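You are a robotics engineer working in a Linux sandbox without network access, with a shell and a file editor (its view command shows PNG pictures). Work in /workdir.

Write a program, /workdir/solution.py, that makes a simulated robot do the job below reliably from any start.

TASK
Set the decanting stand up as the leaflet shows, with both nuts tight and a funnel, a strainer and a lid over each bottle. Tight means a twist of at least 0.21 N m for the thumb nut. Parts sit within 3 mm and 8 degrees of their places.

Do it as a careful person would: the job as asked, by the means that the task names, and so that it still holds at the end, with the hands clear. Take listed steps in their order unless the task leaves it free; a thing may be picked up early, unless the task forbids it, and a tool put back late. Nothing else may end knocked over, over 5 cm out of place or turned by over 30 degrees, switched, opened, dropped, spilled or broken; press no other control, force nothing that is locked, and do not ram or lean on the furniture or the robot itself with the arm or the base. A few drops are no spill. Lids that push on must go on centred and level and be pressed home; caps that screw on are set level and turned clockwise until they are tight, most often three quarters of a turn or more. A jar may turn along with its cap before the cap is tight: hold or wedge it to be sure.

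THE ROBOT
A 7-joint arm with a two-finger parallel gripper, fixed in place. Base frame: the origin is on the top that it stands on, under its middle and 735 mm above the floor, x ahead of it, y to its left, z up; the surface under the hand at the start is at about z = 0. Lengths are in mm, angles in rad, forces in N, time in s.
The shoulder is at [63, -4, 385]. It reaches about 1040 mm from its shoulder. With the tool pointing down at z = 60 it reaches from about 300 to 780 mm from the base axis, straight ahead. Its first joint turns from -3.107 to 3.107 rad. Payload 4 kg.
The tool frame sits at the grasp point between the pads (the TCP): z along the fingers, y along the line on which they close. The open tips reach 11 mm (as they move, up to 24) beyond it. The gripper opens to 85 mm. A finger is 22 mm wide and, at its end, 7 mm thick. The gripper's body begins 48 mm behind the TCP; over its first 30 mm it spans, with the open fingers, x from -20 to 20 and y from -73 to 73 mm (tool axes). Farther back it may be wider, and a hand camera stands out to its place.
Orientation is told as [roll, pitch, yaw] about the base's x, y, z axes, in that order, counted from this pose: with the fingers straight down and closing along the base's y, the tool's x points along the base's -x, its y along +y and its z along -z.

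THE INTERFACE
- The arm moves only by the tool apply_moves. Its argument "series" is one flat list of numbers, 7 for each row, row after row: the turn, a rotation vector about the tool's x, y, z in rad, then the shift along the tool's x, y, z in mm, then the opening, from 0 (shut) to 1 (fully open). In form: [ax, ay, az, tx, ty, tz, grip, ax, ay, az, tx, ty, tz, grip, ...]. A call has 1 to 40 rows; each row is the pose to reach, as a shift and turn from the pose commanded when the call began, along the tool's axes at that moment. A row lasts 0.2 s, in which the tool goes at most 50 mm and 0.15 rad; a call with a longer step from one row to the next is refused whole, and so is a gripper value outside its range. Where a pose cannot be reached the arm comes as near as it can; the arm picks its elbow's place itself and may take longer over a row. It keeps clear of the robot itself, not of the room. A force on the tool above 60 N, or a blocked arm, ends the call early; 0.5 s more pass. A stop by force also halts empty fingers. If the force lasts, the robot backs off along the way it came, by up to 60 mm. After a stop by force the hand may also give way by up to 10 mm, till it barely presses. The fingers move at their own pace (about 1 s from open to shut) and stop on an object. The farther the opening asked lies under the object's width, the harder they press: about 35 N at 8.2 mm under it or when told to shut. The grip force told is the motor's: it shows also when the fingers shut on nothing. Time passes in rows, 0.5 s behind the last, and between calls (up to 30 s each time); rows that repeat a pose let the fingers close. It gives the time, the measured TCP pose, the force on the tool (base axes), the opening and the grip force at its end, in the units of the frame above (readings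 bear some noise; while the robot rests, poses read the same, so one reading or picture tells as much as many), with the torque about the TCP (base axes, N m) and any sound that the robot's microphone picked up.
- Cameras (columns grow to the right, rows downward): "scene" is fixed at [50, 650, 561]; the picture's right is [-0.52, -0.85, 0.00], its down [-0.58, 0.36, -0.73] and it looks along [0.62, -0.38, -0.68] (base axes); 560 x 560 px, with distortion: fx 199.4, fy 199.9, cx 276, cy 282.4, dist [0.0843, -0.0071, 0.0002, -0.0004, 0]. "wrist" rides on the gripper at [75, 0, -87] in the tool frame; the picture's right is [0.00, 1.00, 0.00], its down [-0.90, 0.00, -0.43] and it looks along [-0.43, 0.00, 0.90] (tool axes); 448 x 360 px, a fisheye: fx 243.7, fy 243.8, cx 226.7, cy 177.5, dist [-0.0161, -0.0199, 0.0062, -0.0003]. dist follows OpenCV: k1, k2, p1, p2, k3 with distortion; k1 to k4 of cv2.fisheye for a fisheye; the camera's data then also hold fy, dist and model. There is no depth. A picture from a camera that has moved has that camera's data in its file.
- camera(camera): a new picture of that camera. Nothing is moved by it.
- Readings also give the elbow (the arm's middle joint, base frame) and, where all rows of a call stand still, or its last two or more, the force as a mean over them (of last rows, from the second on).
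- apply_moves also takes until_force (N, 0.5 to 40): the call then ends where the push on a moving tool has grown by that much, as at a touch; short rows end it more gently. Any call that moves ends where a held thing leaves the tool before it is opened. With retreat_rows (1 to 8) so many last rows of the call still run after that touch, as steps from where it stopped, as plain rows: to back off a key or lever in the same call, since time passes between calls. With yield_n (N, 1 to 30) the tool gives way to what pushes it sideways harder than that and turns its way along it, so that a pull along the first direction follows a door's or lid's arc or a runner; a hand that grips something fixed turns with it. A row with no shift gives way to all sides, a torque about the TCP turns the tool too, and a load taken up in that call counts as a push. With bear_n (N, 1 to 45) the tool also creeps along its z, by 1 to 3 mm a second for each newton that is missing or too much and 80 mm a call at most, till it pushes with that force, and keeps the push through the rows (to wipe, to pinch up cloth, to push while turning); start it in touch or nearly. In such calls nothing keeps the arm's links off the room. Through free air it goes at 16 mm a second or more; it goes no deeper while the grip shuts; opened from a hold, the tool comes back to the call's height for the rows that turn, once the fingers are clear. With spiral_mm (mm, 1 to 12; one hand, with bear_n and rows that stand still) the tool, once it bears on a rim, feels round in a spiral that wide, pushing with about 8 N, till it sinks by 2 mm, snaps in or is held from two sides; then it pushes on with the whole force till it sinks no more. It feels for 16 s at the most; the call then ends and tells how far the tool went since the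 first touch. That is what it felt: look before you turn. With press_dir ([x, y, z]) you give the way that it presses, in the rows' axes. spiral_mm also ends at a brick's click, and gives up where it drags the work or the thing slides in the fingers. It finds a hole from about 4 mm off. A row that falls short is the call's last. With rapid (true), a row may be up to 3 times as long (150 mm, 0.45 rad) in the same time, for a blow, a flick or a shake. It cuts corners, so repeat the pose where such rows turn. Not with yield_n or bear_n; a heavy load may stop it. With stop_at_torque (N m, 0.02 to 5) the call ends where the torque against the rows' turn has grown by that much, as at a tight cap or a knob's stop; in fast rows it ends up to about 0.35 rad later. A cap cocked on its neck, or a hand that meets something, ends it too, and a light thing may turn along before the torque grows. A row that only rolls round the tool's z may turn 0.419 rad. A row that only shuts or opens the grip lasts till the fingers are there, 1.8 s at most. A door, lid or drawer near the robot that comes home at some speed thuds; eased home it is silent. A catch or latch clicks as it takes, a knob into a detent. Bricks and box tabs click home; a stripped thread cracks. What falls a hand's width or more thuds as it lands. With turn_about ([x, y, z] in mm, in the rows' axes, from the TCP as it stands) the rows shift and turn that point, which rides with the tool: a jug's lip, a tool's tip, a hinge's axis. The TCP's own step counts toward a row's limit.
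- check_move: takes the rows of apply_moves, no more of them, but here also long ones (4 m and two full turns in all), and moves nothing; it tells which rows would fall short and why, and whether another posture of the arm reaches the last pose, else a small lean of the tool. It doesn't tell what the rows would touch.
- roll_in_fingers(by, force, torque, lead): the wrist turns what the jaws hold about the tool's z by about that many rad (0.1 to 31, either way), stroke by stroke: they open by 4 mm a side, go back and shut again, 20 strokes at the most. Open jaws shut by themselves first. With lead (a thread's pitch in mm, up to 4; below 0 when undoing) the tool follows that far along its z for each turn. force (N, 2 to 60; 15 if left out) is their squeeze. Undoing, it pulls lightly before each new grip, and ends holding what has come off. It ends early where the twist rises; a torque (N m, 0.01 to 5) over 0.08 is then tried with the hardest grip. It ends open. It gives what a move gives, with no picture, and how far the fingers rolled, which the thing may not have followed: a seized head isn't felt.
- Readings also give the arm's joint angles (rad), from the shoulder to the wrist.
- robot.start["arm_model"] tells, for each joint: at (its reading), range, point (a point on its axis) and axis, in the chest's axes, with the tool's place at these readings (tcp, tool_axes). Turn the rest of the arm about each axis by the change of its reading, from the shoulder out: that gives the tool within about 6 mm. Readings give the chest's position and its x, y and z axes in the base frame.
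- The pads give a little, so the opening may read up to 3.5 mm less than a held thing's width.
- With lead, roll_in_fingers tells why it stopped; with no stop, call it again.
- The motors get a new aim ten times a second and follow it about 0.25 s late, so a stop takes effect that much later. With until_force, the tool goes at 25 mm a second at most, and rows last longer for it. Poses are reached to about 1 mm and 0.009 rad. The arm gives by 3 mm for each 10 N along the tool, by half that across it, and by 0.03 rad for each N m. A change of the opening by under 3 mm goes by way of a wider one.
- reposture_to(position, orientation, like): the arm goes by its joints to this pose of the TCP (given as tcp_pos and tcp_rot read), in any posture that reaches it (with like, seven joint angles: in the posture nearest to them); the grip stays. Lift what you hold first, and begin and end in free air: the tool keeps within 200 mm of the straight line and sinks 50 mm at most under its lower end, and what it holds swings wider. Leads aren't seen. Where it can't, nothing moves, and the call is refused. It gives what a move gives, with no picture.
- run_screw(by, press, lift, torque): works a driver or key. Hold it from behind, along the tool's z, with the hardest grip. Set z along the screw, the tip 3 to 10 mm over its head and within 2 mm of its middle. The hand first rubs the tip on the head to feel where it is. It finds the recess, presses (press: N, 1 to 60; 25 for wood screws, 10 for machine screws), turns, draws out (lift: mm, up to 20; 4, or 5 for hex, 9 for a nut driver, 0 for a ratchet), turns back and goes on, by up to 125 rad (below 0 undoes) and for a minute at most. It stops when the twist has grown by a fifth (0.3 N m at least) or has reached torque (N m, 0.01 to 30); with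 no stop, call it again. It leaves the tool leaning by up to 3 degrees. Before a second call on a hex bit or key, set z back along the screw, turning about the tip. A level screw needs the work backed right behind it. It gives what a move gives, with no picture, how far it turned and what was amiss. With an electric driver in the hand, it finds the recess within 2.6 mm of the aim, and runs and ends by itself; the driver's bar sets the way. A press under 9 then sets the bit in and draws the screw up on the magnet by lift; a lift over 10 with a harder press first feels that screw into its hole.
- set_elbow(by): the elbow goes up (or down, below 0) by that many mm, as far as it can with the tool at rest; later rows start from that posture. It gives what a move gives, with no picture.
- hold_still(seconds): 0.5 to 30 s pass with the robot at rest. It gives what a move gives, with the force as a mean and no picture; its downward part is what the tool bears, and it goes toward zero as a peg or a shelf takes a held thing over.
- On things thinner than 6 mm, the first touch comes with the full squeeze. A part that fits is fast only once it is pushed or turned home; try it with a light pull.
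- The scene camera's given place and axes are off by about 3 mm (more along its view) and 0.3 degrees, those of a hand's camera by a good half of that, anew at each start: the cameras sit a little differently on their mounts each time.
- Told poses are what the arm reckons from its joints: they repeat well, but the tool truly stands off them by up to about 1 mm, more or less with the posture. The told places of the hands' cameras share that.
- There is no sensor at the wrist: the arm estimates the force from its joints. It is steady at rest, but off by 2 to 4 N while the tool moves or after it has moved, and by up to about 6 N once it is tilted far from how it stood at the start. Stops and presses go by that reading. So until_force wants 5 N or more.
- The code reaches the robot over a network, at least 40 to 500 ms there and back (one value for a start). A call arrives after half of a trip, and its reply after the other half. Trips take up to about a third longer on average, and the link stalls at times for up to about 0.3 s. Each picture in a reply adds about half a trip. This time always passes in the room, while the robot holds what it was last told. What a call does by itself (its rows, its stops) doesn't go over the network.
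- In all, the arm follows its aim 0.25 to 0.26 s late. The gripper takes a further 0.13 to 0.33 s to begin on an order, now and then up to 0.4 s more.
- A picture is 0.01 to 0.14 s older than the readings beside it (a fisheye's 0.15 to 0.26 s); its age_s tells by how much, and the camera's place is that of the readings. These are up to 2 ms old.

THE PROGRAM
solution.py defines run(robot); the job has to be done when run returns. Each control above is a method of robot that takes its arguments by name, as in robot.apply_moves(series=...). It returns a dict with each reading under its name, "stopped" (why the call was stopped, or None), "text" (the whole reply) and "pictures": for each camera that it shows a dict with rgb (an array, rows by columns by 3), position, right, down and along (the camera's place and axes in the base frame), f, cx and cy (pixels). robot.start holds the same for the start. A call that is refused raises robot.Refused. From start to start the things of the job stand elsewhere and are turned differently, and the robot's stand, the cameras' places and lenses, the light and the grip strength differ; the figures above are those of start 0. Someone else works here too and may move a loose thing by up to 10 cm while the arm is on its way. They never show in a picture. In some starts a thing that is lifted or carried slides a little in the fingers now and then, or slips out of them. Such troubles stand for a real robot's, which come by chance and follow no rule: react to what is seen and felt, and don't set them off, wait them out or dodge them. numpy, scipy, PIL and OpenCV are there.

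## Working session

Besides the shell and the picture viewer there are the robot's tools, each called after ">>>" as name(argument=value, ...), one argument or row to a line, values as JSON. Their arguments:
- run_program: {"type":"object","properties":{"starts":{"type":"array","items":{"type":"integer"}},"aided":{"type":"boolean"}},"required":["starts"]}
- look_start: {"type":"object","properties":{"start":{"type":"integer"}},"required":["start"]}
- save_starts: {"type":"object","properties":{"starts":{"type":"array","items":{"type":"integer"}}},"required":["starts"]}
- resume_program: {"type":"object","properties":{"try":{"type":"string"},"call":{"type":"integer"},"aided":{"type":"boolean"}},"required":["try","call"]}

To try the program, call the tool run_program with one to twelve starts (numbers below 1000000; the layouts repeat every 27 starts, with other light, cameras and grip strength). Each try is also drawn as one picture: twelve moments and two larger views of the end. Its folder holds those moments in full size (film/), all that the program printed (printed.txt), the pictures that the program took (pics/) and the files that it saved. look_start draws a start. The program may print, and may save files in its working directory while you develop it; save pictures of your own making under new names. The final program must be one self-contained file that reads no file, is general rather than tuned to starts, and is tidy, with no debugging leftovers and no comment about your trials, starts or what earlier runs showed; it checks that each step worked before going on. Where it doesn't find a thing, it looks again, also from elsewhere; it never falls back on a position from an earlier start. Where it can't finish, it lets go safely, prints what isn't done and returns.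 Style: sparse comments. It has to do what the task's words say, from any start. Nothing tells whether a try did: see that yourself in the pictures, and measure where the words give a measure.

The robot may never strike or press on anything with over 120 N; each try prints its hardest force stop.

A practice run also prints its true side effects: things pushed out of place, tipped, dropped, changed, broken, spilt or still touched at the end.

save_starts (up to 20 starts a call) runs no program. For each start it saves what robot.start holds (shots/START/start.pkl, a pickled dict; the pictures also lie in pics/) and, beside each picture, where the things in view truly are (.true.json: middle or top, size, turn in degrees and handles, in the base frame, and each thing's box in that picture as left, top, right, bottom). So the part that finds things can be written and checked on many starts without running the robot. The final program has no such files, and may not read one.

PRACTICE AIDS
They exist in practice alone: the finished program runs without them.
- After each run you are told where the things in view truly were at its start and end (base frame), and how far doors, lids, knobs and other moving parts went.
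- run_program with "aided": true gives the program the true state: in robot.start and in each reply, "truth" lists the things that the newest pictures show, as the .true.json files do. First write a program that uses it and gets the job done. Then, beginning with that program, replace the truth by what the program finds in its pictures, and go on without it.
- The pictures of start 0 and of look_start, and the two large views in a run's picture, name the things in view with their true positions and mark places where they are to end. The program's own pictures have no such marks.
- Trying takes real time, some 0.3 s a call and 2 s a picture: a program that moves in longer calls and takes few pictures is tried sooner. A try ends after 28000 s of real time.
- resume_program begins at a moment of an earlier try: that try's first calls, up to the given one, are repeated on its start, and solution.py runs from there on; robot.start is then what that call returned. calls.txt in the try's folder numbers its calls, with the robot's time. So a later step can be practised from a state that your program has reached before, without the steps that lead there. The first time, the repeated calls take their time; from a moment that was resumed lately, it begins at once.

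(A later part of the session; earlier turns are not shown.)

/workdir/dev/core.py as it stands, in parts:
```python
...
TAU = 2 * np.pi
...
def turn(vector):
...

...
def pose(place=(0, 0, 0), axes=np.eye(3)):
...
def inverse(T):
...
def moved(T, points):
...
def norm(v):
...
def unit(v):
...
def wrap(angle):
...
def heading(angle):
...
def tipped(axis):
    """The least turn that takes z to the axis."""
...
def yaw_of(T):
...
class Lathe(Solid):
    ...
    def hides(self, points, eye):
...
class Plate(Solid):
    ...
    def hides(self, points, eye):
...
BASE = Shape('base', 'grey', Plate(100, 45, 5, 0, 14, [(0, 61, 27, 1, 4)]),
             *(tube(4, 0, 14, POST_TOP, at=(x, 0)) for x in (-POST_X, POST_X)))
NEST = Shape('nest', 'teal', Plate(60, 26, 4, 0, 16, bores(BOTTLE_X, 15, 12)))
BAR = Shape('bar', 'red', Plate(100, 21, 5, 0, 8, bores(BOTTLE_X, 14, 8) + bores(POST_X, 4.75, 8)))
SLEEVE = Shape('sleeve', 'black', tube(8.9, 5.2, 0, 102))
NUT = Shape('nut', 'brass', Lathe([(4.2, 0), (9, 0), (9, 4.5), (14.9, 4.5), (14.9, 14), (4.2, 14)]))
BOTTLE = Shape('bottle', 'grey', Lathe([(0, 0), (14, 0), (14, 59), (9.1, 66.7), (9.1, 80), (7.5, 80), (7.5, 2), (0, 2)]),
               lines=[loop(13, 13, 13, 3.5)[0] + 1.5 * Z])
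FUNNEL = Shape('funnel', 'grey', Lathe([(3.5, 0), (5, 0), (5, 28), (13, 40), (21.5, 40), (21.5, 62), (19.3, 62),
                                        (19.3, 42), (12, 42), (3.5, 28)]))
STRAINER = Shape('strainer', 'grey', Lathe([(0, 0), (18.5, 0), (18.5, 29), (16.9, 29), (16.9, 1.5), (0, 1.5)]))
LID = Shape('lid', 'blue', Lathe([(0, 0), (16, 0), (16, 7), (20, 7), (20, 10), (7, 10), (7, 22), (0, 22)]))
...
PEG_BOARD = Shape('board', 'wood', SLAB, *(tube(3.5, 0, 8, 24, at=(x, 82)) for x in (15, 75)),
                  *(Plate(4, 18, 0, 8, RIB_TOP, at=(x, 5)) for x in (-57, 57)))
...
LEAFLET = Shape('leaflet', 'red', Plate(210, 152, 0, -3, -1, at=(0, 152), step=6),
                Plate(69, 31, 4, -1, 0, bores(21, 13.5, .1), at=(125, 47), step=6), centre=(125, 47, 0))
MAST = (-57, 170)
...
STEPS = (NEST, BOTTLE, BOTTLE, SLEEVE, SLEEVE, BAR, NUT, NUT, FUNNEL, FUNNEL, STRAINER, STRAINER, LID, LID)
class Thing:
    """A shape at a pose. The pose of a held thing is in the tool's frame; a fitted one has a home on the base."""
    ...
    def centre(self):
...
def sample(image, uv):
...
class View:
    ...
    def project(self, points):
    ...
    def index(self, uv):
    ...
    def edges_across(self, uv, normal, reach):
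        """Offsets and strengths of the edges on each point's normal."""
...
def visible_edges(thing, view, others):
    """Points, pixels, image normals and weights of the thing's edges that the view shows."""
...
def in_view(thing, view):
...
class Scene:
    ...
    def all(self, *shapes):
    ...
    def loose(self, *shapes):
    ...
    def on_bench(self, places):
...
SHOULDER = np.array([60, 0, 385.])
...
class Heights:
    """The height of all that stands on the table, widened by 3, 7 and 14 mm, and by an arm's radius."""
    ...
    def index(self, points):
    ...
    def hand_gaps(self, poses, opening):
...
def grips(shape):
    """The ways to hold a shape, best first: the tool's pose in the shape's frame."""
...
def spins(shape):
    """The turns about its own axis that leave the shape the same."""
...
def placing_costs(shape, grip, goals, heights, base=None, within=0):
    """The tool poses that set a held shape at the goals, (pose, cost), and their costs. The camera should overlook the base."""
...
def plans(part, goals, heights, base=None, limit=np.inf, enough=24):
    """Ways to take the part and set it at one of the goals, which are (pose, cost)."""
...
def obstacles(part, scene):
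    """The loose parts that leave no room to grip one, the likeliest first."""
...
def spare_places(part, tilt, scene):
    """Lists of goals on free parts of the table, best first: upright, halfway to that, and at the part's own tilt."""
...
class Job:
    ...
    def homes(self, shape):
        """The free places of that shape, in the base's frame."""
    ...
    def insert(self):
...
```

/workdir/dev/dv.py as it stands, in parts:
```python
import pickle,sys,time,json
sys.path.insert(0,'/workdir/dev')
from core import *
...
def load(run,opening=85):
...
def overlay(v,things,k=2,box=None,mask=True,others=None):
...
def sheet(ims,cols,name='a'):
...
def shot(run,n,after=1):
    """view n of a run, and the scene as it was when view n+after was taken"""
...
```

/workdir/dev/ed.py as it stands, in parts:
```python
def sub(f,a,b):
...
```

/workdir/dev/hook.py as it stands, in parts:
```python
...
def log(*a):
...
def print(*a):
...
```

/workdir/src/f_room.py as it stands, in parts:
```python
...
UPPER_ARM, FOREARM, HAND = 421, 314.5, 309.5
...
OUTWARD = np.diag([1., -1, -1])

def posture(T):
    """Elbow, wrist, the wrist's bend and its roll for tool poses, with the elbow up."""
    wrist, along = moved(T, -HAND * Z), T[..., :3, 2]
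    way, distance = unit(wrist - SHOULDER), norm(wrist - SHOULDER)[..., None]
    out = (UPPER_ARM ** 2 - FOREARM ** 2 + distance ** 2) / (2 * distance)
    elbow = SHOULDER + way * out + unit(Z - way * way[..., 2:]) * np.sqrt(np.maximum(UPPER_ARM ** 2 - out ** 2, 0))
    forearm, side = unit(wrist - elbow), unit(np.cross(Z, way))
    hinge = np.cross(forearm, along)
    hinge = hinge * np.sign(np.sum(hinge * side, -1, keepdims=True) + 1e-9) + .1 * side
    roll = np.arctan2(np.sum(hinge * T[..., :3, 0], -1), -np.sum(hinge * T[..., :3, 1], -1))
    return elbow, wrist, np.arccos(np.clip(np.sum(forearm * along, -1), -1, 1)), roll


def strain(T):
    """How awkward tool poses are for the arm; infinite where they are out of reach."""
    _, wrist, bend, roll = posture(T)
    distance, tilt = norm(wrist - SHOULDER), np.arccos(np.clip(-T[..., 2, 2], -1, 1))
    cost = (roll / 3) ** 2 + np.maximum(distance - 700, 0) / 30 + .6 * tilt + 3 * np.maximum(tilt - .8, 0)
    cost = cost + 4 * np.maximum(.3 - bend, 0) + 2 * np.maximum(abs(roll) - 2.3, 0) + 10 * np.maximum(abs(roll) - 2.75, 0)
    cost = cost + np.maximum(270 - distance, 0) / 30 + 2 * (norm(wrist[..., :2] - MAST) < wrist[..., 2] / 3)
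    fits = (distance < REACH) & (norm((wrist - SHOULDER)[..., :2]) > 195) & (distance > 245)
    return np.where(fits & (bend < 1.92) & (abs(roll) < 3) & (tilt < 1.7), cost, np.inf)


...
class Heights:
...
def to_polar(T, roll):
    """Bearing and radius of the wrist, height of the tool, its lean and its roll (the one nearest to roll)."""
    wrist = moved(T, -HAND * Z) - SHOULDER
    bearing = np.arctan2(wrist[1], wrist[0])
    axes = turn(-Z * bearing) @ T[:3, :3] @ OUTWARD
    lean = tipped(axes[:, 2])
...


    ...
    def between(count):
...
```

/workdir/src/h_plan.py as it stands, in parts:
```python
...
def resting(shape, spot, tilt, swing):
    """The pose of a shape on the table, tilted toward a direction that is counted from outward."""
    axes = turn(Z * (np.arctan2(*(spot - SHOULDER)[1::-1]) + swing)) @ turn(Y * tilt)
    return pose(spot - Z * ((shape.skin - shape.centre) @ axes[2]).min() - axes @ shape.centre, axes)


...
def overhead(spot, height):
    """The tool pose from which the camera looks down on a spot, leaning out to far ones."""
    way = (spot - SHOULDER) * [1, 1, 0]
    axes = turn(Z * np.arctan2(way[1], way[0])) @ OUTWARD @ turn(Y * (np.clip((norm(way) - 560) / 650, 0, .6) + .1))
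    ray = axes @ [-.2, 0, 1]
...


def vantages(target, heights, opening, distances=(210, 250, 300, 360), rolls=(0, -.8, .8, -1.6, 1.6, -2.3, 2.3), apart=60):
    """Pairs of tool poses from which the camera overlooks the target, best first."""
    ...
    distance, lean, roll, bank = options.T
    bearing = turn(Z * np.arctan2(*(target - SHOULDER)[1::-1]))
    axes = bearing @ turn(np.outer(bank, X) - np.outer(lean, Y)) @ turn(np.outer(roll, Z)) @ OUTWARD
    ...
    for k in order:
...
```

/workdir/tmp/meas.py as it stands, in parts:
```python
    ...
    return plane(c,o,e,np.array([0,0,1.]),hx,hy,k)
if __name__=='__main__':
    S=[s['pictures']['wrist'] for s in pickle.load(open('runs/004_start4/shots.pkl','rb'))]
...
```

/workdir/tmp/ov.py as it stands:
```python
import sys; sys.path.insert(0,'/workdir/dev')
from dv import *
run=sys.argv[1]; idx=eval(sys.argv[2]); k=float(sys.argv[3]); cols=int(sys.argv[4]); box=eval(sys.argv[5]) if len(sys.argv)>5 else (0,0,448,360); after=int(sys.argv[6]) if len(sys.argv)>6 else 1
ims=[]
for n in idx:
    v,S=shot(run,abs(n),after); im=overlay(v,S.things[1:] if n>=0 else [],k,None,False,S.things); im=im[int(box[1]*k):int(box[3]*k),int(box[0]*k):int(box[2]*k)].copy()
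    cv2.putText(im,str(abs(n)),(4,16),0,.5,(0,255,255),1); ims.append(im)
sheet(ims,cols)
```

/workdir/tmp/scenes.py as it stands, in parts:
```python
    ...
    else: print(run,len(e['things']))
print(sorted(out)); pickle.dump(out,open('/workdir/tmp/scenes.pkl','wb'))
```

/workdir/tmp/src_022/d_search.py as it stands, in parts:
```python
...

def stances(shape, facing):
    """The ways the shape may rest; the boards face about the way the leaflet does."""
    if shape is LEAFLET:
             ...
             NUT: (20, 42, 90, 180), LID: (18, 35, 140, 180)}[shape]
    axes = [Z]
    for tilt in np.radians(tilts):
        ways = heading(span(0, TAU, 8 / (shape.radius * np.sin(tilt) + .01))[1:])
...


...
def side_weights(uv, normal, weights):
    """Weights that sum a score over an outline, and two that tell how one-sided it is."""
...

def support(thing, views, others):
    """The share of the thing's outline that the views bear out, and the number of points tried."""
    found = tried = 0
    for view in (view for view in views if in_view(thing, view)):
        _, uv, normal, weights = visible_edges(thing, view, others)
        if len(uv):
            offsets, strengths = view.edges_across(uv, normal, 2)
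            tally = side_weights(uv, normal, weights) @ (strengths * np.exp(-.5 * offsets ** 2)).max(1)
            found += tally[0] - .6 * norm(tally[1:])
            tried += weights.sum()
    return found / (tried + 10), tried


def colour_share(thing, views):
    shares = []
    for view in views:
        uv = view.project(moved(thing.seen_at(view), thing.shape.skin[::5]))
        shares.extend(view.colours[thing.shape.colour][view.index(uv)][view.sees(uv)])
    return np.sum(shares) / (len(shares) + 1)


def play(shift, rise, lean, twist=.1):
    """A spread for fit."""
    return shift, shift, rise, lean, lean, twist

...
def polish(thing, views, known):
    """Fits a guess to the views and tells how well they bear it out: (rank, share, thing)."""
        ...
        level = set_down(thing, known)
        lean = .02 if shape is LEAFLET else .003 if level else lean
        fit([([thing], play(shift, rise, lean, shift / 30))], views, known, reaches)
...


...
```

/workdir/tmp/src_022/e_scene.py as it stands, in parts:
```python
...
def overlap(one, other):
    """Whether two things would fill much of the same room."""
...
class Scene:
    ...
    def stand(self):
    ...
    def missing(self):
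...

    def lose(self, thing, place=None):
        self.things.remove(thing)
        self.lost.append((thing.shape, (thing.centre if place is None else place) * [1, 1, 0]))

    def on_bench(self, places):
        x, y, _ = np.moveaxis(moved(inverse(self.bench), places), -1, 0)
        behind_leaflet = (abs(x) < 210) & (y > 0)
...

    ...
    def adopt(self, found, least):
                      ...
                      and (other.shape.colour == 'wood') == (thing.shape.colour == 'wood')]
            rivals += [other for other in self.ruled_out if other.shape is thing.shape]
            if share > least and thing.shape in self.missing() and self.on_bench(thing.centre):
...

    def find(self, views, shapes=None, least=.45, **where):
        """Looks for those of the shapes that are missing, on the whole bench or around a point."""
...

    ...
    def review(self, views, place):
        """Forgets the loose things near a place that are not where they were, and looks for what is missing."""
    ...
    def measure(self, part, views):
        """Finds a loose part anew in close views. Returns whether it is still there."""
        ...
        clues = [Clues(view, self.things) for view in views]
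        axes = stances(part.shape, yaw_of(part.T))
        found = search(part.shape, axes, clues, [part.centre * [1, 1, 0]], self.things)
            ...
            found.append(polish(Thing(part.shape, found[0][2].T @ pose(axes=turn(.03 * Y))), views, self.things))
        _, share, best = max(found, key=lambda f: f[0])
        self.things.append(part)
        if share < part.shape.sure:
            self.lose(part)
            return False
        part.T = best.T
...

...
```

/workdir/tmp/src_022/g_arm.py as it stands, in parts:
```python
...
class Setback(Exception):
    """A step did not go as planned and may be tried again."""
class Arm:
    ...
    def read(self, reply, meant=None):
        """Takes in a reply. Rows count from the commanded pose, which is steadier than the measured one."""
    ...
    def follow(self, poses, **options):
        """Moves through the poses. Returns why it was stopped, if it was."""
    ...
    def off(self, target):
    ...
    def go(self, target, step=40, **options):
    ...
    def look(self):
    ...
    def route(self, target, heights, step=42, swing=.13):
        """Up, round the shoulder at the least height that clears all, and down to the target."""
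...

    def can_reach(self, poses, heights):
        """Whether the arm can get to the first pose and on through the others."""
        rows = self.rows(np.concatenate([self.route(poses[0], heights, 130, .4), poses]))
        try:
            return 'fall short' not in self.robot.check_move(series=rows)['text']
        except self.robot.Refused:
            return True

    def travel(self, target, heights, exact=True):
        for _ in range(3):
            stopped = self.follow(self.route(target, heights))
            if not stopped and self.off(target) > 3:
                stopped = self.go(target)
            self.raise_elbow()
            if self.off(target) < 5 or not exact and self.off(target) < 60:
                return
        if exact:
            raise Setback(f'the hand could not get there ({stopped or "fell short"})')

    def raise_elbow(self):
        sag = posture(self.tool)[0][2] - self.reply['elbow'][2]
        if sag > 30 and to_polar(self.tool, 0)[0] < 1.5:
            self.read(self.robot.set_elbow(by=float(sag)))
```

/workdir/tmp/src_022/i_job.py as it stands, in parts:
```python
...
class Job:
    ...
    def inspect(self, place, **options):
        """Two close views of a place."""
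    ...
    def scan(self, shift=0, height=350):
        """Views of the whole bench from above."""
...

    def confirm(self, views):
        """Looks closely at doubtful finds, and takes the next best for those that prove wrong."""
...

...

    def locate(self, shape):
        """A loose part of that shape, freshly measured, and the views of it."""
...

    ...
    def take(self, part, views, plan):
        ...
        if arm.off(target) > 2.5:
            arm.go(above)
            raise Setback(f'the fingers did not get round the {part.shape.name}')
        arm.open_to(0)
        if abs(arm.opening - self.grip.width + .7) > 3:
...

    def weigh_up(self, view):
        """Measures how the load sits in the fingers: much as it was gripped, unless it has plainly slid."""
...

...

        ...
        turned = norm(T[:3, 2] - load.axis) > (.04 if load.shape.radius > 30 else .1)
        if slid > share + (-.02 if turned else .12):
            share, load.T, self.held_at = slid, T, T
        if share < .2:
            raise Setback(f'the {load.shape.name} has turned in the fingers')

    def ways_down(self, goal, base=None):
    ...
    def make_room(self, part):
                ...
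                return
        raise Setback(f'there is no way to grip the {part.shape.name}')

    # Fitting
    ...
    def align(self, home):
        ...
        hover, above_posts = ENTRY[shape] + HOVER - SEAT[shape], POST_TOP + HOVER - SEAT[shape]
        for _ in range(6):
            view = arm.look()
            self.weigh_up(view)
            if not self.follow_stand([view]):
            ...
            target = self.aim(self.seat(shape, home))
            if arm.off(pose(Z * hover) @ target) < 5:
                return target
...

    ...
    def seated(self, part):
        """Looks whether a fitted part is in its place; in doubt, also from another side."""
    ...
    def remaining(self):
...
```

```bash
cd /workdir; export OPENBLAS_NUM_THREADS=1; cat > tmp/mc.py <<'E'
import sys,glob; sys.path.insert(0,'/workdir/dev')
from dv import *
mode,seed,N=sys.argv[1],int(sys.argv[2]),int(sys.argv[3]); rng=np.random.default_rng(seed)
SC=pickle.load(open('/workdir/tmp/scenes.pkl','rb'))
REST={NEST:[0],BAR:[0],BOTTLE:[0,90,90,90],SLEEVE:[90],NUT:[0,180,180,90],FUNNEL:[180,62,62],STRAINER:[0,90,180],LID:[0,143]}
J=Job.__new__(Job)
def scene(e):
    S=Scene(); S.bench=e['bench']; S.things=[Thing(getattr(core,a),T.copy(),h,home) for a,T,h,home in e['things']]; J.scene=S; return S
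def best(P): return min(P,key=lambda p:p.cost) if P else None
def shift(S,part):
    H=Heights(S,[part])
    for stage,goals in enumerate(spare_places(part,part.tilt,S)):
        p=best(plans(part,goals,H))
        if p: break
    else: return None
    g=min(goals,key=lambda g:g[1]+placing_costs(part.shape,p.grip,[(g[0],0)],H)[1].min())[0]
    part.T=g
    if stage<2 and g[2,2]<.9:
        t=np.radians({LID:0,FUNNEL:61}.get(part.shape,90)); R=tipped(unit(g[:3,2]*[1,1,0])*np.sin(t)+Z*np.cos(t)); T=pose(part.centre-R@part.shape.centre,R); T[2,3]-=moved(T,part.shape.skin)[:,2].min(); part.T=T
    return p
def solve(S,part):
    out=[]; sh=part.shape; base=S.all(BASE)[0]
    for r in range(5):
        p=best(plans(part,[(J.seat(sh,h),0) for h in J.homes(sh)],Heights(S,[part]),base,8))
        if p: out.append(f'fit{p.cost:.1f}'); break
        p=shift(S,part)
        if p: out.append(f'shift{p.cost:.1f}T{np.degrees(part.tilt):.0f}'); continue
        for t in obstacles(part,S):
            if shift(S,t): out.append('clear-'+t.shape.name); break
        else:
            push=next(iter(core.pushes(part,S)),None) if hasattr(core,'pushes') else None
            if push is None: out.append('NOGRIP'); break
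            part.T=push.goal; out.append(f'push{push.cost:.1f}')
    else: out.append('LOOP')
    return out
def seat(S,t): home=J.homes(t.shape)[0]; t.T=S.all(BASE)[0].T@home@pose(Z*(-7 if t.shape is NUT else 0)); t.home=home
def raw(S,part):
    top=np.zeros(Heights.CELLS,np.float32); H=Heights(S,[part])
    return H,cv2.erode(H.levels[0],cv2.getStructuringElement(cv2.MORPH_ELLIPSE,(3,3)))
def dump(S,part,it): pickle.dump(dict(things=[(next(k for k,v in vars(core).items() if v is t.shape and k.isupper()),t.T.copy(),False,t.home) for t in S.things],bench=S.bench,k=S.things.index(part)),open(f'/workdir/tmp/mc_{seed}_{it}.pkl','wb'))
if __name__=='__main__' and mode=='normal':
    for lay in sorted(SC)[seed-1::2]:
        S=scene(SC[lay]); res=[]
        for sh in STEPS:
            part=min(S.loose(sh),key=lambda t:norm(t.centre-S.all(BASE)[0].centre)); o=solve(S,part); seat(S,part)
            if len(o)>1 or not o[0].startswith('fit') or float(o[0][3:])>6: res.append(sh.name+':'+','.join(o))
        print('BAD' if any('NOGRIP' in r or 'LOOP' in r for r in res) else 'ok ',lay,*res,flush=True)
elif __name__=='__main__':
  for it in range(N):
    lay=rng.choice(sorted(SC)); S=scene(SC[lay]); k=rng.integers(14); base=S.all(BASE)[0]
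    for sh in STEPS[:k]: seat(S,S.loose(sh)[0])
    sh=STEPS[k]; part=S.loose(sh)[rng.integers(len(S.loose(sh)))]; H,top=raw(S,part); origin=part.centre
    def ok(T):
        pts=moved(T,sh.skin); c=moved(T,sh.centre)
        return S.on_bench(c) and (pts[:,2]-top[H.index(pts)]).min()>-1.2 and norm((c-SHOULDER)[:2])<860 and abs(top[H.index(c)]-pts[:,2].min())<1.5
    for _ in range(400):
        if mode=='moved':
            c=(origin+heading(rng.uniform(0,TAU))*rng.uniform(55,100))*[1,1,0]; tilt=round(np.degrees(part.tilt)); R=turn(Z*rng.uniform(-.5,.5))@part.T[:3,:3]
        else:
            s=rng.uniform(0,1); c=(origin*(1-s)+base.centre*s+rng.normal(0,50,3))*[1,1,0]; tilt=rng.choice(REST[sh]); R=turn(Z*rng.uniform(0,TAU))@turn(Y*np.radians(tilt))
        T=pose(c-R@sh.centre,R); fl=top[H.index(c)]; T[2,3]+=fl-moved(T,sh.skin)[:,2].min()
        if fl<30 and ok(T): break
    else: continue
    if mode=='drop':
        d=heading(rng.uniform(0,TAU))
        for _ in range(70):
            if not ok(pose(d)@T): break
            T=pose(d)@T
        if tilt==90:
            for w in rng.choice([-1,1])*np.full(30,.04):
                T2=pose(moved(T,sh.centre)+d*1.5,turn(Z*w))@pose(-moved(T,sh.centre))@T
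                if ok(T2): T=T2
    part.T=T; S0=copy.deepcopy(T); keep=[t.T for t in S.things]; out=solve(S,part); good=out[-1].startswith('fit')
    if not good:
        for t,K in zip(S.things,keep): t.T=K
        dump(S,part,it)
    print('ok ' if good else 'BAD',f'{seed}_{it}',lay,sh.name,tilt,moved(S0,sh.centre).round(),'base',moved(inverse(base.T),moved(S0,sh.centre))[:2].round(),' '.join(out),flush=True)
E
cat > tmp/mc.sh <<'E'
cd /workdir; export OPENBLAS_NUM_THREADS=1; rm -f tmp/mc_*.pkl; (timeout ${2:-300} python3 tmp/mc.py $1 1 400 > tmp/mc1.txt 2>&1 &  timeout ${2:-300} python3 tmp/mc.py $1 2 400 > tmp/mc2.txt 2>&1; wait); cat tmp/mc1.txt tmp/mc2.txt | awk '{k=$4" "$5; n[k]++; if($1=="BAD")b[k]++} END{for(k in n) print k,n[k],b[k]+0}' | sort | tr '\n' ';'; echo; grep -h BAD tmp/mc[12].txt | sed -E 's/ +/ /g' | cut -c4-150; tail -1 tmp/mc1.txt
E
(timeout 560 python3 tmp/mc.py normal 1 0 > tmp/mc1.txt 2>&1 & timeout 560 python3 tmp/mc.py normal 2 0 > tmp/mc2.txt 2>&1; wait); cat tmp/mc[12].txt | sort -k2 -n | cut -c1-200
```

```text
ok  0
ok  1
ok  2 strainer:shift0.9T0,fit0.8
ok  3 strainer:shift1.0T0,fit0.9
ok  4
ok  5 bottle:shift6.8T0,fit0.4
ok  6 bottle:shift4.8T0,fit0.6 nut:shift15.3T90,fit3.8
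ok  7
ok  9 bottle:fit7.7 strainer:shift0.9T0,fit0.8
ok  10 nut:shift17.2T90,fit5.1
ok  11
ok  12 nest:shift3.2T0,fit3.0 bottle:shift7.3T90,fit4.4 strainer:shift1.3T0,fit0.6
ok  13
ok  14 nest:shift2.9T0,fit3.3
ok  15 bottle:shift9.1T90,fit4.4 strainer:shift1.0T0,fit0.4
ok  16
ok  17 strainer:shift1.2T0,fit0.6
ok  18
ok  19 bottle:fit6.3 strainer:shift1.8T0,fit0.6
ok  20 strainer:shift1.5T0,fit0.6
ok  21
ok  22 strainer:shift1.0T0,fit1.2
ok  23 strainer:shift0.8T0,fit1.0
ok  24 bottle:shift7.5T90,shift3.2T0,fit0.7
ok  25
ok  26 strainer:shift1.5T0,fit0.6
```

```bash
cd /workdir; sh tmp/mc.sh moved 200; sh tmp/mc.sh drop 360
```

```text
bar 0 14 0;bottle 0 33 0;bottle 90 2 0;bottle 92 2 1;funnel 0 20 0;lid 0 31 0;lid 19 3 0;lid 22 2 0;lid 36 1 0;nest 0 21 0;nest 6 1 0;nut 0 39 0;nut 45 2 0;nut 47 1 0;sleeve 0 35 0;strainer 0 27 0;strainer 21 2 0;strainer 23 1 0;strainer 28 1 0;strainer 4 2 0;strainer 5 3 0;
 1_62 9 bottle 92 [321. 399. 15.] base [ 43. 113.] NOGRIP
ok  1_94 23 sleeve 0 [ 78. 276.  76.] base [-262.   -4.] fit2.3
bar 0 9 0;bottle 0 8 0;bottle 90 5 0;funnel 180 3 0;funnel 62 7 0;lid 0 8 0;lid 143 9 1;nest 0 9 0;nut 0 5 0;nut 180 6 0;nut 90 5 0;sleeve 90 13 0;strainer 0 6 0;strainer 180 11 0;strainer 90 3 0;
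 1_8 6 lid 143 [285. 391. 13.] base [-77. 58.] NOGRIP
ok  1_58 4 bar 0 [154. 353.  11.] base [-132.   49.] fit2.9
```

```bash
cd /workdir; export OPENBLAS_NUM_THREADS=1; cat > tmp/sv.py <<'E'
import sys; sys.argv=['','x','1','0']; sys.path.insert(0,'/workdir/tmp')
from mc import *
import mc
for run,n,sh,at in (('022_start65',71,NUT,(28,395)),('022_start77',105,NUT,(248,252)),('022_start75',None,BAR,(249,266))):
    if n is None: n=len(glob.glob(f'/workdir/runs/{run}/v/*'))-2
    v,S=shot(run,n); J.scene=S
    part=min(S.loose(sh),key=lambda t:norm(t.centre[:2]-at)); print(run,part.centre,np.degrees(part.tilt),solve(S,part))
E
python3 tmp/sv.py; python3 tmp/why.py 022_start77 105 NUT '(248,252)'
```

```text
022_start65 [ 27.77 395.43  15.41] 178.05278182294612 ['NOGRIP']
022_start77 [247.33 251.69  20.49] 178.44104456277557 ['NOGRIP']
022_start75 [249.4  265.05   3.73] 0.049562227935908656 ['fit2.7']
022_start77 [247.33 251.69  20.49] [ 0.02  0.02 -1.  ] yaw -0.010910059534657873 bench [396.83 431.39   0.  ] 3.375025296353919 in bench [-159.82 -170.58   20.49]
cost strain gap handgap tilt wide radius dist bend roll gripT
41472 reachable 13440 clear 0 both 0
[[ 11.7    2.57 -21.77 -21.77  12.57  48.   243.42 247.32   0.49  -2.73 -10.8    0.   -11.92]
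 [ 12.3    2.57 -21.77 -21.77  12.57  38.   243.42 247.32   0.49  -2.73 -10.8    0.   -11.92]
 [ 12.3    0.91 -22.03 -22.03  12.57  38.   243.42 247.32   0.49   0.41  10.8    0.   -11.92]
 [ 11.7    0.91 -22.03 -22.03  12.57  48.   243.42 247.32   0.49   0.41  10.8    0.   -11.92]
 [ 11.13   2.55 -23.76 -23.76  12.57  48.   243.56 247.82   0.5   -2.73 -10.7    0.    -9.93]
 [ 11.73   2.55 -23.76 -23.76  12.57  38.   243.56 247.82   0.5   -2.73 -10.7    0.    -9.93]]
[]
```

```bash
cd /workdir; export OPENBLAS_NUM_THREADS=1; python3 tmp/why.py 022_start65 71 NUT '(28,395)'; python3 - <<'E'
import sys; sys.path.insert(0,'/workdir/dev')
from dv import *
v,S=shot('022_start65',71); part=min(S.loose(NUT),key=lambda t:norm(t.centre[:2]-(28,395))); H=Heights(S,[part])
print([t.T[:3,3] for t in S.all(PEG_BOARD)], moved(inverse(S.all(PEG_BOARD)[0].T),part.centre))
for goals in spare_places(part,part.tilt,S): print(len(goals),len(plans(part,goals,H)))
for g in grips(NUT):
    if abs(g.T[2,2]-1)<.001: print(g.T[:3,3],g.wide,round(g.cost,1),H.hand_gaps(part.T@spins(NUT)@g.T,g.wide)[0].max())
E
```

```text
022_start65 [ 27.77 395.43  15.41] [-0.03 -0.01 -1.  ] yaw -0.01253954140740555 bench [280.52 480.32  -0.  ] 0.13568338358619217 in bench [-252.96  -84.3    15.41]
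cost strain gap handgap tilt wide radius dist bend roll gripT
41472 reachable 15562 clear 0 both 0
[[ 12.36   0.34  -2.79  -0.28   1.95  48.   396.17 398.12   0.24  -0.85   7.     0.   -13.67]
 [ 12.36   0.85  -2.79  -0.28   1.95  48.   396.17 398.12   0.24   2.29  -7.     0.   -13.67]
 [ 12.96   0.85  -2.79  -1.84   1.95  38.   396.17 398.12   0.24   2.29  -7.     0.   -13.67]
 [ 12.96   0.34  -2.79  -1.84   1.95  38.   396.17 398.12   0.24  -0.85   7.     0.   -13.67]
 [ 10.36   1.91  -2.85  -1.53  32.34  38.   497.48 505.     0.9   -2.69   5.39   0.   -14.16]
 [  9.76   0.36  -2.85   0.07  32.34  48.   497.48 505.     0.9    0.45  -5.39   0.   -14.16]]
[]
[array([-17.12, 295.79,  -0.3 ])] [ 43.39 101.07   9.56]
3 0
12 0
12 0
[-0.    0.   -7.67] 48 9.4 -4.020153999328613
[-0.    0.   -9.67] 48 9.6 -2.0213098526000977
[ -0.     0.   -10.17] 48 9.7 -1.5215997695922852
[-0.    0.   -3.17] 48 9.9 -8.517556190490723
[-0.    0.   -7.67] 38 10.0 -5.954463005065918
[-0.    0.   -9.67] 38 10.2 -3.9556188583374023
[ -0.     0.   -10.17] 38 10.3 -3.45590877532959
[ -0.     0.   -11.67] 48 10.3 -0.02246570587158203
[-0.    0.   -3.17] 38 10.5 -10.451865196228027
[ -0.     0.   -13.67] 48 10.9 1.9763822555541992
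[ 7.    0.   -7.67] 48 10.9 -4.109061241149902
[-7.    0.   -7.67] 48 10.9 -4.109061241149902
[ -0.     0.   -11.67] 38 10.9 -1.9567747116088867
[ 7.    0.   -9.67] 48 11.1 -2.1102170944213867
[-7.    0.   -9.67] 48 11.1 -2.1102170944213867
[  7.     0.   -10.17] 48 11.2 -1.6105031967163086
[ -7.     0.   -10.17] 48 11.2 -1.6105031967163086
[ 7.    0.   -3.17] 48 11.4 -8.606461524963379
[-7.    0.   -3.17] 48 11.4 -8.606461524963379
[ -0.     0.   -13.67] 38 11.5 0.04207324981689453
[ 7.    0.   -7.67] 38 11.5 -6.022096633911133
[-7.    0.   -7.67] 38 11.5 -6.022096633911133
[ 7.    0.   -9.67] 38 11.7 -4.023252487182617
[-7.    0.   -9.67] 38 11.7 -4.023252487182617
[  7.     0.   -10.17] 38 11.8 -3.523538589477539
[ -7.     0.   -10.17] 38 11.8 -3.523538589477539
[  7.     0.   -11.67] 48 11.8 -0.11136913299560547
[ -7.     0.   -11.67] 48 11.8 -0.11136913299560547
[ 7.    0.   -3.17] 38 12.0 -10.51949691772461
[-7.    0.   -3.17] 38 12.0 -10.51949691772461
[  7.     0.   -13.67] 48 12.4 1.8874750137329102
[ -7.     0.   -13.67] 48 12.4 1.8874750137329102
[  7.     0.   -11.67] 38 12.4 -1.8186721801757812
[ -7.     0.   -11.67] 38 12.4 -1.8186721801757812
[  7.     0.   -13.67] 38 13.0 0.08180046081542969
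[ -7.     0.   -13.67] 38 13.0 0.08180046081542969
```

```bash
cd /workdir; export OPENBLAS_NUM_THREADS=1; python3 - <<'E'
import sys; sys.path.insert(0,'/workdir/dev')
from dv import *
SC=pickle.load(open('/workdir/tmp/scenes.pkl','rb'))
for k,e in sorted(SC.items()):
    print(k,[(a[:3],round(np.degrees(np.arccos(min(T[2,2],1))),1),round(T[2,3],1)) for a,T,_,_ in e['things'] if a in('PEG_BOARD','TUBE_BOARD','BASE')],end='; ')
E
python3 tmp/ov.py 022_start65 '[9,11,70]' 1.3 3 '(0,0,448,360)' 30
```

```text
0 [('TUB', np.float64(0.1), np.float64(-0.1)), ('PEG', np.float64(0.0), np.float64(0.4)), ('BAS', np.float64(0.1), np.float64(-0.3))]; 1 [('TUB', np.float64(0.0), np.float64(-0.0)), ('PEG', np.float64(0.0), np.float64(-1.1)), ('BAS', np.float64(0.1), np.float64(-0.2))]; 2 [('TUB', np.float64(0.0), np.float64(-0.1)), ('PEG', np.float64(0.1), np.float64(-0.9)), ('BAS', np.float64(0.1), np.float64(-0.2))]; 3 [('TUB', np.float64(0.0), np.float64(-0.1)), ('PEG', np.float64(0.1), np.float64(-1.0)), ('BAS', np.float64(0.1), np.float64(-0.2))]; 4 [('TUB', np.float64(0.1), np.float64(-0.1)), ('PEG', np.float64(0.1), np.float64(-0.8)), ('BAS', np.float64(0.1), np.float64(-0.2))]; 5 [('TUB', np.float64(0.1), np.float64(-0.1)), ('PEG', np.float64(0.0), np.float64(-0.6)), ('BAS', np.float64(0.0), np.float64(-0.3))]; 6 [('TUB', np.float64(0.1), np.float64(-0.1)), ('PEG', np.float64(0.1), np.float64(-1.1)), ('BAS', np.float64(0.0), np.float64(-0.1))]; 7 [('TUB', np.float64(0.0), np.float64(-0.1)), ('PEG', np.float64(0.1), np.float64(-1.5)), ('BAS', np.float64(0.1), np.float64(-0.3))]; 9 [('TUB', np.float64(0.1), np.float64(-0.1)), ('PEG', np.float64(0.2), np.float64(0.9)), ('BAS', np.float64(0.1), np.float64(-0.1))]; 10 [('TUB', np.float64(0.0), np.float64(-0.1)), ('PEG', np.float64(0.2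), np.float64(-1.1)), ('BAS', np.float64(0.0), np.float64(-0.2))]; 11 [('TUB', np.float64(0.0), np.float64(-0.0)), ('PEG', np.float64(3.5), np.float64(-0.3)), ('BAS', np.float64(0.0), np.float64(-0.2))]; 12 [('TUB', np.float64(0.0), np.float64(-0.0)), ('PEG', np.float64(0.0), np.float64(-0.6)), ('BAS', np.float64(0.1), np.float64(-0.2))]; 13 [('TUB', np.float64(0.0), np.float64(-0.0)), ('PEG', np.float64(0.0), np.float64(-1.6)), ('BAS', np.float64(0.1), np.float64(-0.1))]; 14 [('TUB', np.float64(0.0), np.float64(-0.0)), ('PEG', np.float64(0.1), np.float64(-0.6)), ('BAS', np.float64(0.1), np.float64(-0.2))]; 15 [('TUB', np.float64(0.0), np.float64(-0.0)), ('PEG', np.float64(0.0), np.float64(-1.4)), ('BAS', np.float64(0.0), np.float64(-0.3))]; 16 [('TUB', np.float64(0.0), np.float64(-0.0)), ('PEG', np.float64(0.1), np.float64(-0.9)), ('BAS', np.float64(0.0), np.float64(-0.2))]; 17 [('TUB', np.float64(0.1), np.float64(-0.1)), ('PEG', np.float64(0.1), np.float64(-1.1)), ('BAS', np.float64(0.1), np.float64(-0.0))]; 18 [('TUB', np.float64(0.0), np.float64(-0.0)), ('PEG', np.float64(0.0), np.float64(0.4)), ('BAS', np.float64(0.1), np.float64(-0.1))]; 19 [('TUB', np.float64(0.0), np.float64(-0.0)), ('PEG', np.float64(0.1), np.float64(-0.9)), ('BAS', np.float64(0.0), np.float64(-0.2))]; 20 [('TUB', np.float64(0.0), np.float64(-0.0)), ('PEG', np.float64(0.1), np.float64(-0.9)), ('BAS', np.float64(0.0), np.float64(-0.2))]; 21 [('TUB', np.float64(0.1), np.float64(-0.1)), ('PEG', np.float64(0.1), np.float64(0.7)), ('BAS', np.float64(0.1), np.float64(-0.2))]; 22 [('TUB', np.float64(0.0), np.float64(-0.0)), ('PEG', np.float64(0.0), np.float64(-1.3)), ('BAS', np.float64(0.1), np.float64(-0.3))]; 23 [('TUB', np.float64(0.0), np.float64(-0.1)), ('PEG', np.float64(0.1), np.float64(-0.3)),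 ('BAS', np.float64(0.0), np.float64(-0.3))]; 24 [('TUB', np.float64(0.0), np.float64(-0.0)), ('PEG', np.float64(0.1), np.float64(-0.6)), ('BAS', np.float64(0.0), np.float64(-0.3))]; 25 [('TUB', np.float64(0.1), np.float64(-0.1)), ('PEG', np.float64(0.0), np.float64(-0.6)), ('BAS', np.float64(0.0), np.float64(-0.3))]; 26 [('TUB', np.float64(0.0), np.float64(-0.0)), ('PEG', np.float64(0.1), np.float64(-0.8)), ('BAS', np.float64(0.1), np.float64(-0.2))]; 
```

View /workdir/tmp/a.png

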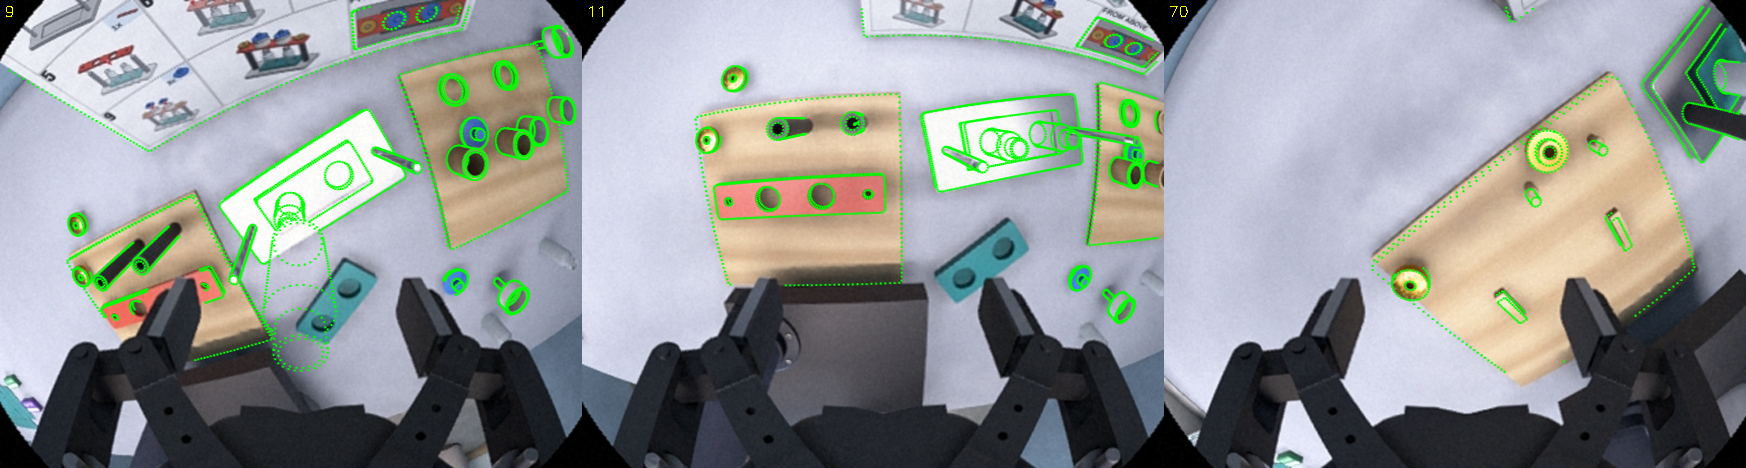

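```bash
cd /workdir; export OPENBLAS_NUM_THREADS=1; python3 - <<'E'
import sys; sys.path.insert(0,'dev')
from ed import *
# boards stay level; leaning stances; leaflet drawings count for little
sub('src/d_search.py',"lean = .02 if shape is LEAFLET else .003 if level else lean","lean = .02 if shape is LEAFLET else 1e-4 if shape.colour == 'wood' else .003 if level else lean")
sub('src/d_search.py','def stances(shape, facing):\n    """The ways the shape may rest; the boards face about the way the leaflet does."""','def stances(shape, facing, leaning=False):\n    """The ways the shape may rest; the boards face about the way the leaflet does."""')
sub('src/d_search.py',"    axes = [Z]\n    for tilt in np.radians(tilts):","    axes = [Z]\n    for tilt in np.radians(tilts + (25, 40, 55, 70) * (leaning and shape in (BOTTLE, SLEEVE))):")
between('src/d_search.py','def support(thing','def colour_share','''def support(thing, views, others):
    """The share of the thing's outline that the views bear out, and the number of points tried."""
    found = tried = 0
    for view in (view for view in views if in_view(thing, view)):
        points, uv, normal, weights = visible_edges(thing, view, others)
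        if len(uv):
            for back in (inverse(sheet.T) for sheet in others if sheet.shape is LEAFLET):
                beyond = moved(back, view.eye + 2000 * unit(points - view.eye))
                weights = weights * (1 - .6 * LEAFLET.hides(beyond, moved(back, view.eye)))  # its drawings mislead
            offsets, strengths = view.edges_across(uv, normal, 2)
            tally = side_weights(uv, normal, weights) @ (strengths * np.exp(-.5 * offsets ** 2)).max(1)
            found += tally[0] - .6 * norm(tally[1:])
            tried += weights.sum()
    return found / (tried + 10), tried


def sheen(nut, view):
    """How unevenly a nut's upper face shines: its top is knurled, its underside plain."""
    ring = nut.centre + 11.7 * heading(np.arange(48) * TAU / 48) + 4.5 * Z
    light = np.log(sample(view.smooth, view.project(ring)).sum(-1) + 10)
    return np.median(abs(light - np.median(light)))


''')
between('src/e_scene.py',"    def lose(self","    def on_bench",'''    def lose(self, thing, place=None):
        self.things.remove(thing)
        self.lost.append((thing, (thing.centre if place is None else place) * [1, 1, 0]))
        self.ruled_out += [thing] * (not thing.held)

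''')
between('src/e_scene.py',"            rivals += [other","    def find(self",'''            refuted = any(other.shape is thing.shape and norm(other.centre - thing.centre) < 30 for other in self.ruled_out)
            if share > max(least, .56 * refuted) and thing.shape in self.missing() and self.on_bench(thing.centre):
                if not any(overlap(thing, other) for other in rivals):
                    self.things.append(thing)

''')
sub('src/e_scene.py',"axes = stances(part.shape, yaw_of(part.T))","axes = stances(part.shape, yaw_of(part.T), leaning=True)")
sub('src/e_scene.py',"""        _, share, best = max(found, key=lambda f: f[0])
        self.things.append(part)
""","""        _, share, best = max(found, key=lambda f: f[0])
        if part.shape is NUT and best.tilt < .2 and max(sheen(best, view) for view in views) < .085:
            _, share, best = polish(Thing(NUT, best.T @ pose(14 * Z, turn(np.pi * Y))), views, self.things)
        self.things.append(part)
""")
# arm
sub('src/f_room.py',"""    cost = cost + np.maximum(270 - distance, 0) / 30 + 2 * (norm(wrist[..., :2] - MAST) < wrist[..., 2] / 3)
""","""    cost = cost + np.maximum(270 - distance, 0) / 30 + 2 * (norm(wrist[..., :2] - MAST) < wrist[..., 2] / 3)
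    cost = cost + 6 * np.maximum(bearing_of(wrist) - 1.75, 0)
""")
sub('src/f_room.py',"def posture(T):","""def bearing_of(point):
    return np.arctan2(point[..., 1] - SHOULDER[1], point[..., 0] - SHOULDER[0])


def posture(T):""")
sub('src/f_room.py',"""    wrist = moved(T, -HAND * Z) - SHOULDER
    bearing = np.arctan2(wrist[1], wrist[0])
""","""    wrist = moved(T, -HAND * Z) - SHOULDER
    bearing = bearing_of(wrist + SHOULDER)
""")
sub('src/h_plan.py',"turn(Z * (np.arctan2(*(spot - SHOULDER)[1::-1]) + swing))","turn(Z * (bearing_of(spot) + swing))")
sub('src/h_plan.py',"bearing = turn(Z * np.arctan2(*(target - SHOULDER)[1::-1]))","bearing = turn(Z * bearing_of(target))")
between('src/h_plan.py',"    way = (spot - SHOULDER) * [1, 1, 0]","def vantages",'''    bearing, distance = min(bearing_of(spot), 1.85), norm((spot - SHOULDER)[:2])
    axes = turn(Z * bearing) @ OUTWARD @ turn(Y * (np.clip((distance - 560) / 650, 0, .6) + .1))
    way, ray = heading(bearing), axes @ [-.2, 0, 1]
    place = SHOULDER * [1, 1, 0] + way * distance + ray * height / ray[2] - axes @ [75, 0, -87]
    return pose(place + way * max(310 - (place - SHOULDER) @ way, 0), axes)


''')
between('src/g_arm.py',"    def can_reach","    def raise_elbow",'''    def can_reach(self, poses, heights):
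        """Whether the arm can get to the first pose and on through the others."""
        self.unwind()
        rows = self.rows(np.concatenate([self.route(poses[0], heights, 130, .4), poses]))
        try:
            return 'fall short' not in self.robot.check_move(series=rows)['text']
        except self.robot.Refused:
            return True

    def travel(self, target, heights, exact=True):
        for tries in range(3):
            self.unwind(anyway=tries == 2)
            stopped = self.follow(self.route(target, heights))
            if not stopped and self.off(target) > 3:
                stopped = self.go(target)
            self.raise_elbow()
            if self.off(target) < 5 or not exact and self.off(target) < 60:
                return
        if exact:
            raise Setback(f'the hand could not get there ({stopped or "fell short"})')

    def unwind(self, anyway=False):
        """Takes a twisted arm by its joints to an easy posture, high over the table."""
        if anyway or abs(self.joints[0]) > 2.5 or self.joints[1] > 1.65 or abs(self.joints[2]) > 1.3:
            self.go(pose(Z * max(320 - self.tool[2, 3], 0)) @ self.tool)
            bearing = float(np.clip(bearing_of(self.tool[:3, 3]), -.8, 1.1))
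            self.read(self.robot.reposture_to(position=(SHOULDER + 420 * heading(bearing)).tolist(), orientation=[0, 0, wrap(bearing + np.pi)],
                                              like=[bearing, .35, 0, 1.55, 0, 1.25, 0]))

''')
# job
between('src/i_job.py',"    def confirm(self","    def locate(self",'''    def confirm(self, views, **where):
        """Looks closely at doubtful new finds, and takes the next best for those that prove wrong."""
        scene = self.scene
        for _ in range(8):
            doubtful = [thing for thing in scene.loose(BASE, *STEPS)
                        if thing not in scene.confirmed and support(thing, views, scene.things)[0] < .5]
            if not doubtful:
                scene.confirmed = list(scene.things)
                return
            if not scene.measure(doubtful[0], self.inspect(doubtful[0].centre)):
                scene.lost.pop()
                scene.find(views, least=.35, effort=6, **where)

    def retrace(self):
        """Looks for lost parts around where they were last."""
        scene = self.scene
        while scene.lost:
            thing, place = scene.lost.pop()
            if thing.shape in scene.missing():
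                views = self.inspect(place, distances=(300, 360), apart=90)
                scene.review(views, place)
                scene.find(views, [thing.shape], around=place, reach=280, least=.5, perched=True)
                scene.find(views, [thing.shape], around=place, reach=280, effort=4)
                self.confirm(views, around=place, reach=280)
                if thing.held and norm((place - scene.stand()[0].centre)[:2]) < 200:
                    self.check_stand(thing.shape)

    def check_stand(self, shape):
        """A part that fell on the stand may have dropped into its home, or knocked a bottle out."""
        scene = self.scene
        for home in self.homes(shape) if [shape] == self.remaining()[:1] else []:
            if shape in scene.missing():
                scene.things.append(Thing(shape, self.seat(shape, home), home=home))
                if not self.seated(scene.things[-1]):
                    scene.things.pop()
        for bottle in scene.all(BOTTLE) if BAR in self.remaining() else []:
            if bottle.home is not None and not self.seated(bottle):
                bottle.home = None

    def find(self, shape):
        """Searches the bench for missing parts of that shape, and makes sure that there is a loose one."""
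        scene = self.scene
        self.retrace()
        for shift in (0, 80):
            if shape in scene.missing():
                views = self.scan(shift, height=300)
                scene.find(views, least=.5)
                scene.find(views, [shape], least=.5, perched=True)
                scene.find(views, [shape], least=.4, effort=6)
                self.confirm(views)
        if not scene.loose(shape):
            scene.ruled_out.clear()
            raise Setback(f'no loose {shape.name} was found')

''')
sub('src/i_job.py',"""            arm.go(above)
            raise Setback(f'the {part.shape.name} was not gripped as planned')""","""            arm.go(above)
            scene.lose(part)
            raise Setback(f'the {part.shape.name} was not gripped as planned')""")
sub('src/i_job.py',"""                return
        raise Setback(f'there is no way""","""                return
        self.scene.lose(part)
        raise Setback(f'there is no way""")
sub('src/i_job.py',"""            share, load.T, self.held_at = slid, T, T
        if share < .2:
            raise Setback(f'the {load.shape.name} has turned in the fingers')
""","""            load.T = self.held_at = T
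""")
sub('src/i_job.py',"if slid > share + (-.02 if turned else .12):","if slid > max(share + (-.02 if turned else .12), .35):")
sub('src/i_job.py',"""        for _ in range(6):
            view = arm.look()
            self.weigh_up(view)""","""        for tolerance in (5, 5, 5, 10, 15, 20):
            view = arm.look()
            self.weigh_up(view)""")
sub('src/i_job.py',"if arm.off(pose(Z * hover) @ target) < 5:","if arm.off(pose(Z * hover) @ target) < tolerance:")
E
python3 dev/build.py; cat > tmp/t1.py <<'E'
import sys; sys.path.insert(0,'/workdir/dev')
from dv import *
for run,n,sh,at in (('022_start54',148,SLEEVE,(420,240)),('022_start54',152,SLEEVE,(420,240)),('022_start79',52,BOTTLE,(130,480)),('022_start79',54,BOTTLE,(137,491)),('022_start57',92,NUT,(311,405)),('022_start57',101,NUT,(520,-69)),('022_start57',79,NUT,(166,-50))):
    v,S=shot(run,n,0); v2,_=shot(run,n+1,0); part=min(S.loose(sh),key=lambda t:norm(t.centre[:2]-at)); t=time.time()
    r=S.measure(part,[v,v2]); print(run,n,r,part.centre,np.degrees(part.tilt).round(),support(part,[v,v2],S.things),round(time.time()-t,1))
E
python3 tmp/t1.py
```

```text
1768 lines
022_start54 148 True [425.47 227.99  36.35] 55.0 (np.float64(0.7416003783567376), np.float64(180.6889365610358)) 1.0
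022_start54 152 True [425.49 228.16  36.7 ] 55.0 (np.float64(0.7253667586015111), np.float64(181.74463255364913)) 0.9
022_start79 52 True [136.77 491.63  14.52] 89.0 (np.float64(0.5769762963031047), np.float64(105.50373208185641)) 0.6
022_start79 54 True [152.98 493.04  16.9 ] 85.0 (np.float64(0.5045259508344092), np.float64(101.80838440990526)) 1.2
022_start57 92 True [311.29 404.85   7.76] 175.0 (np.float64(0.6222179911772445), np.float64(179.76681443767453)) 0.8
022_start57 101 True [519.7  -69.02 128.82] 176.0 (np.float64(0.6153608473715875), np.float64(134.1388247380964)) 1.0
022_start57 79 True [164.64 -54.58   7.5 ] 178.0 (np.float64(0.6162637645281851), np.float64(143.4330689726067)) 0.4
```

```bash
cd /workdir; export OPENBLAS_NUM_THREADS=1; python3 - <<'E'
import sys; sys.path.insert(0,'/workdir/dev')
from dv import *
v,S=shot('022_start79',52,0); v2,_=shot('022_start79',53,0); part=min(S.loose(BOTTLE),key=lambda t:norm(t.centre[:2]-(130,480))); S.measure(part,[v,v2])
L=S.all(LEAFLET)[0]; p=moved(inverse(L.T)@part.T,part.shape.skin); print(p.min(0),p.max(0),moved(inverse(S.bench),part.centre))
sheet([overlay(w,[part,L],3,(part.centre,60),False) for w in (v,v2)]+[overlay(w,[],3,(part.centre,60),False) for w in (v,v2)],4)
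E
```

```text
[-182.95    2.79  -19.18] [-102.22   31.86   10.47] [-142.78   12.05   14.52]
```

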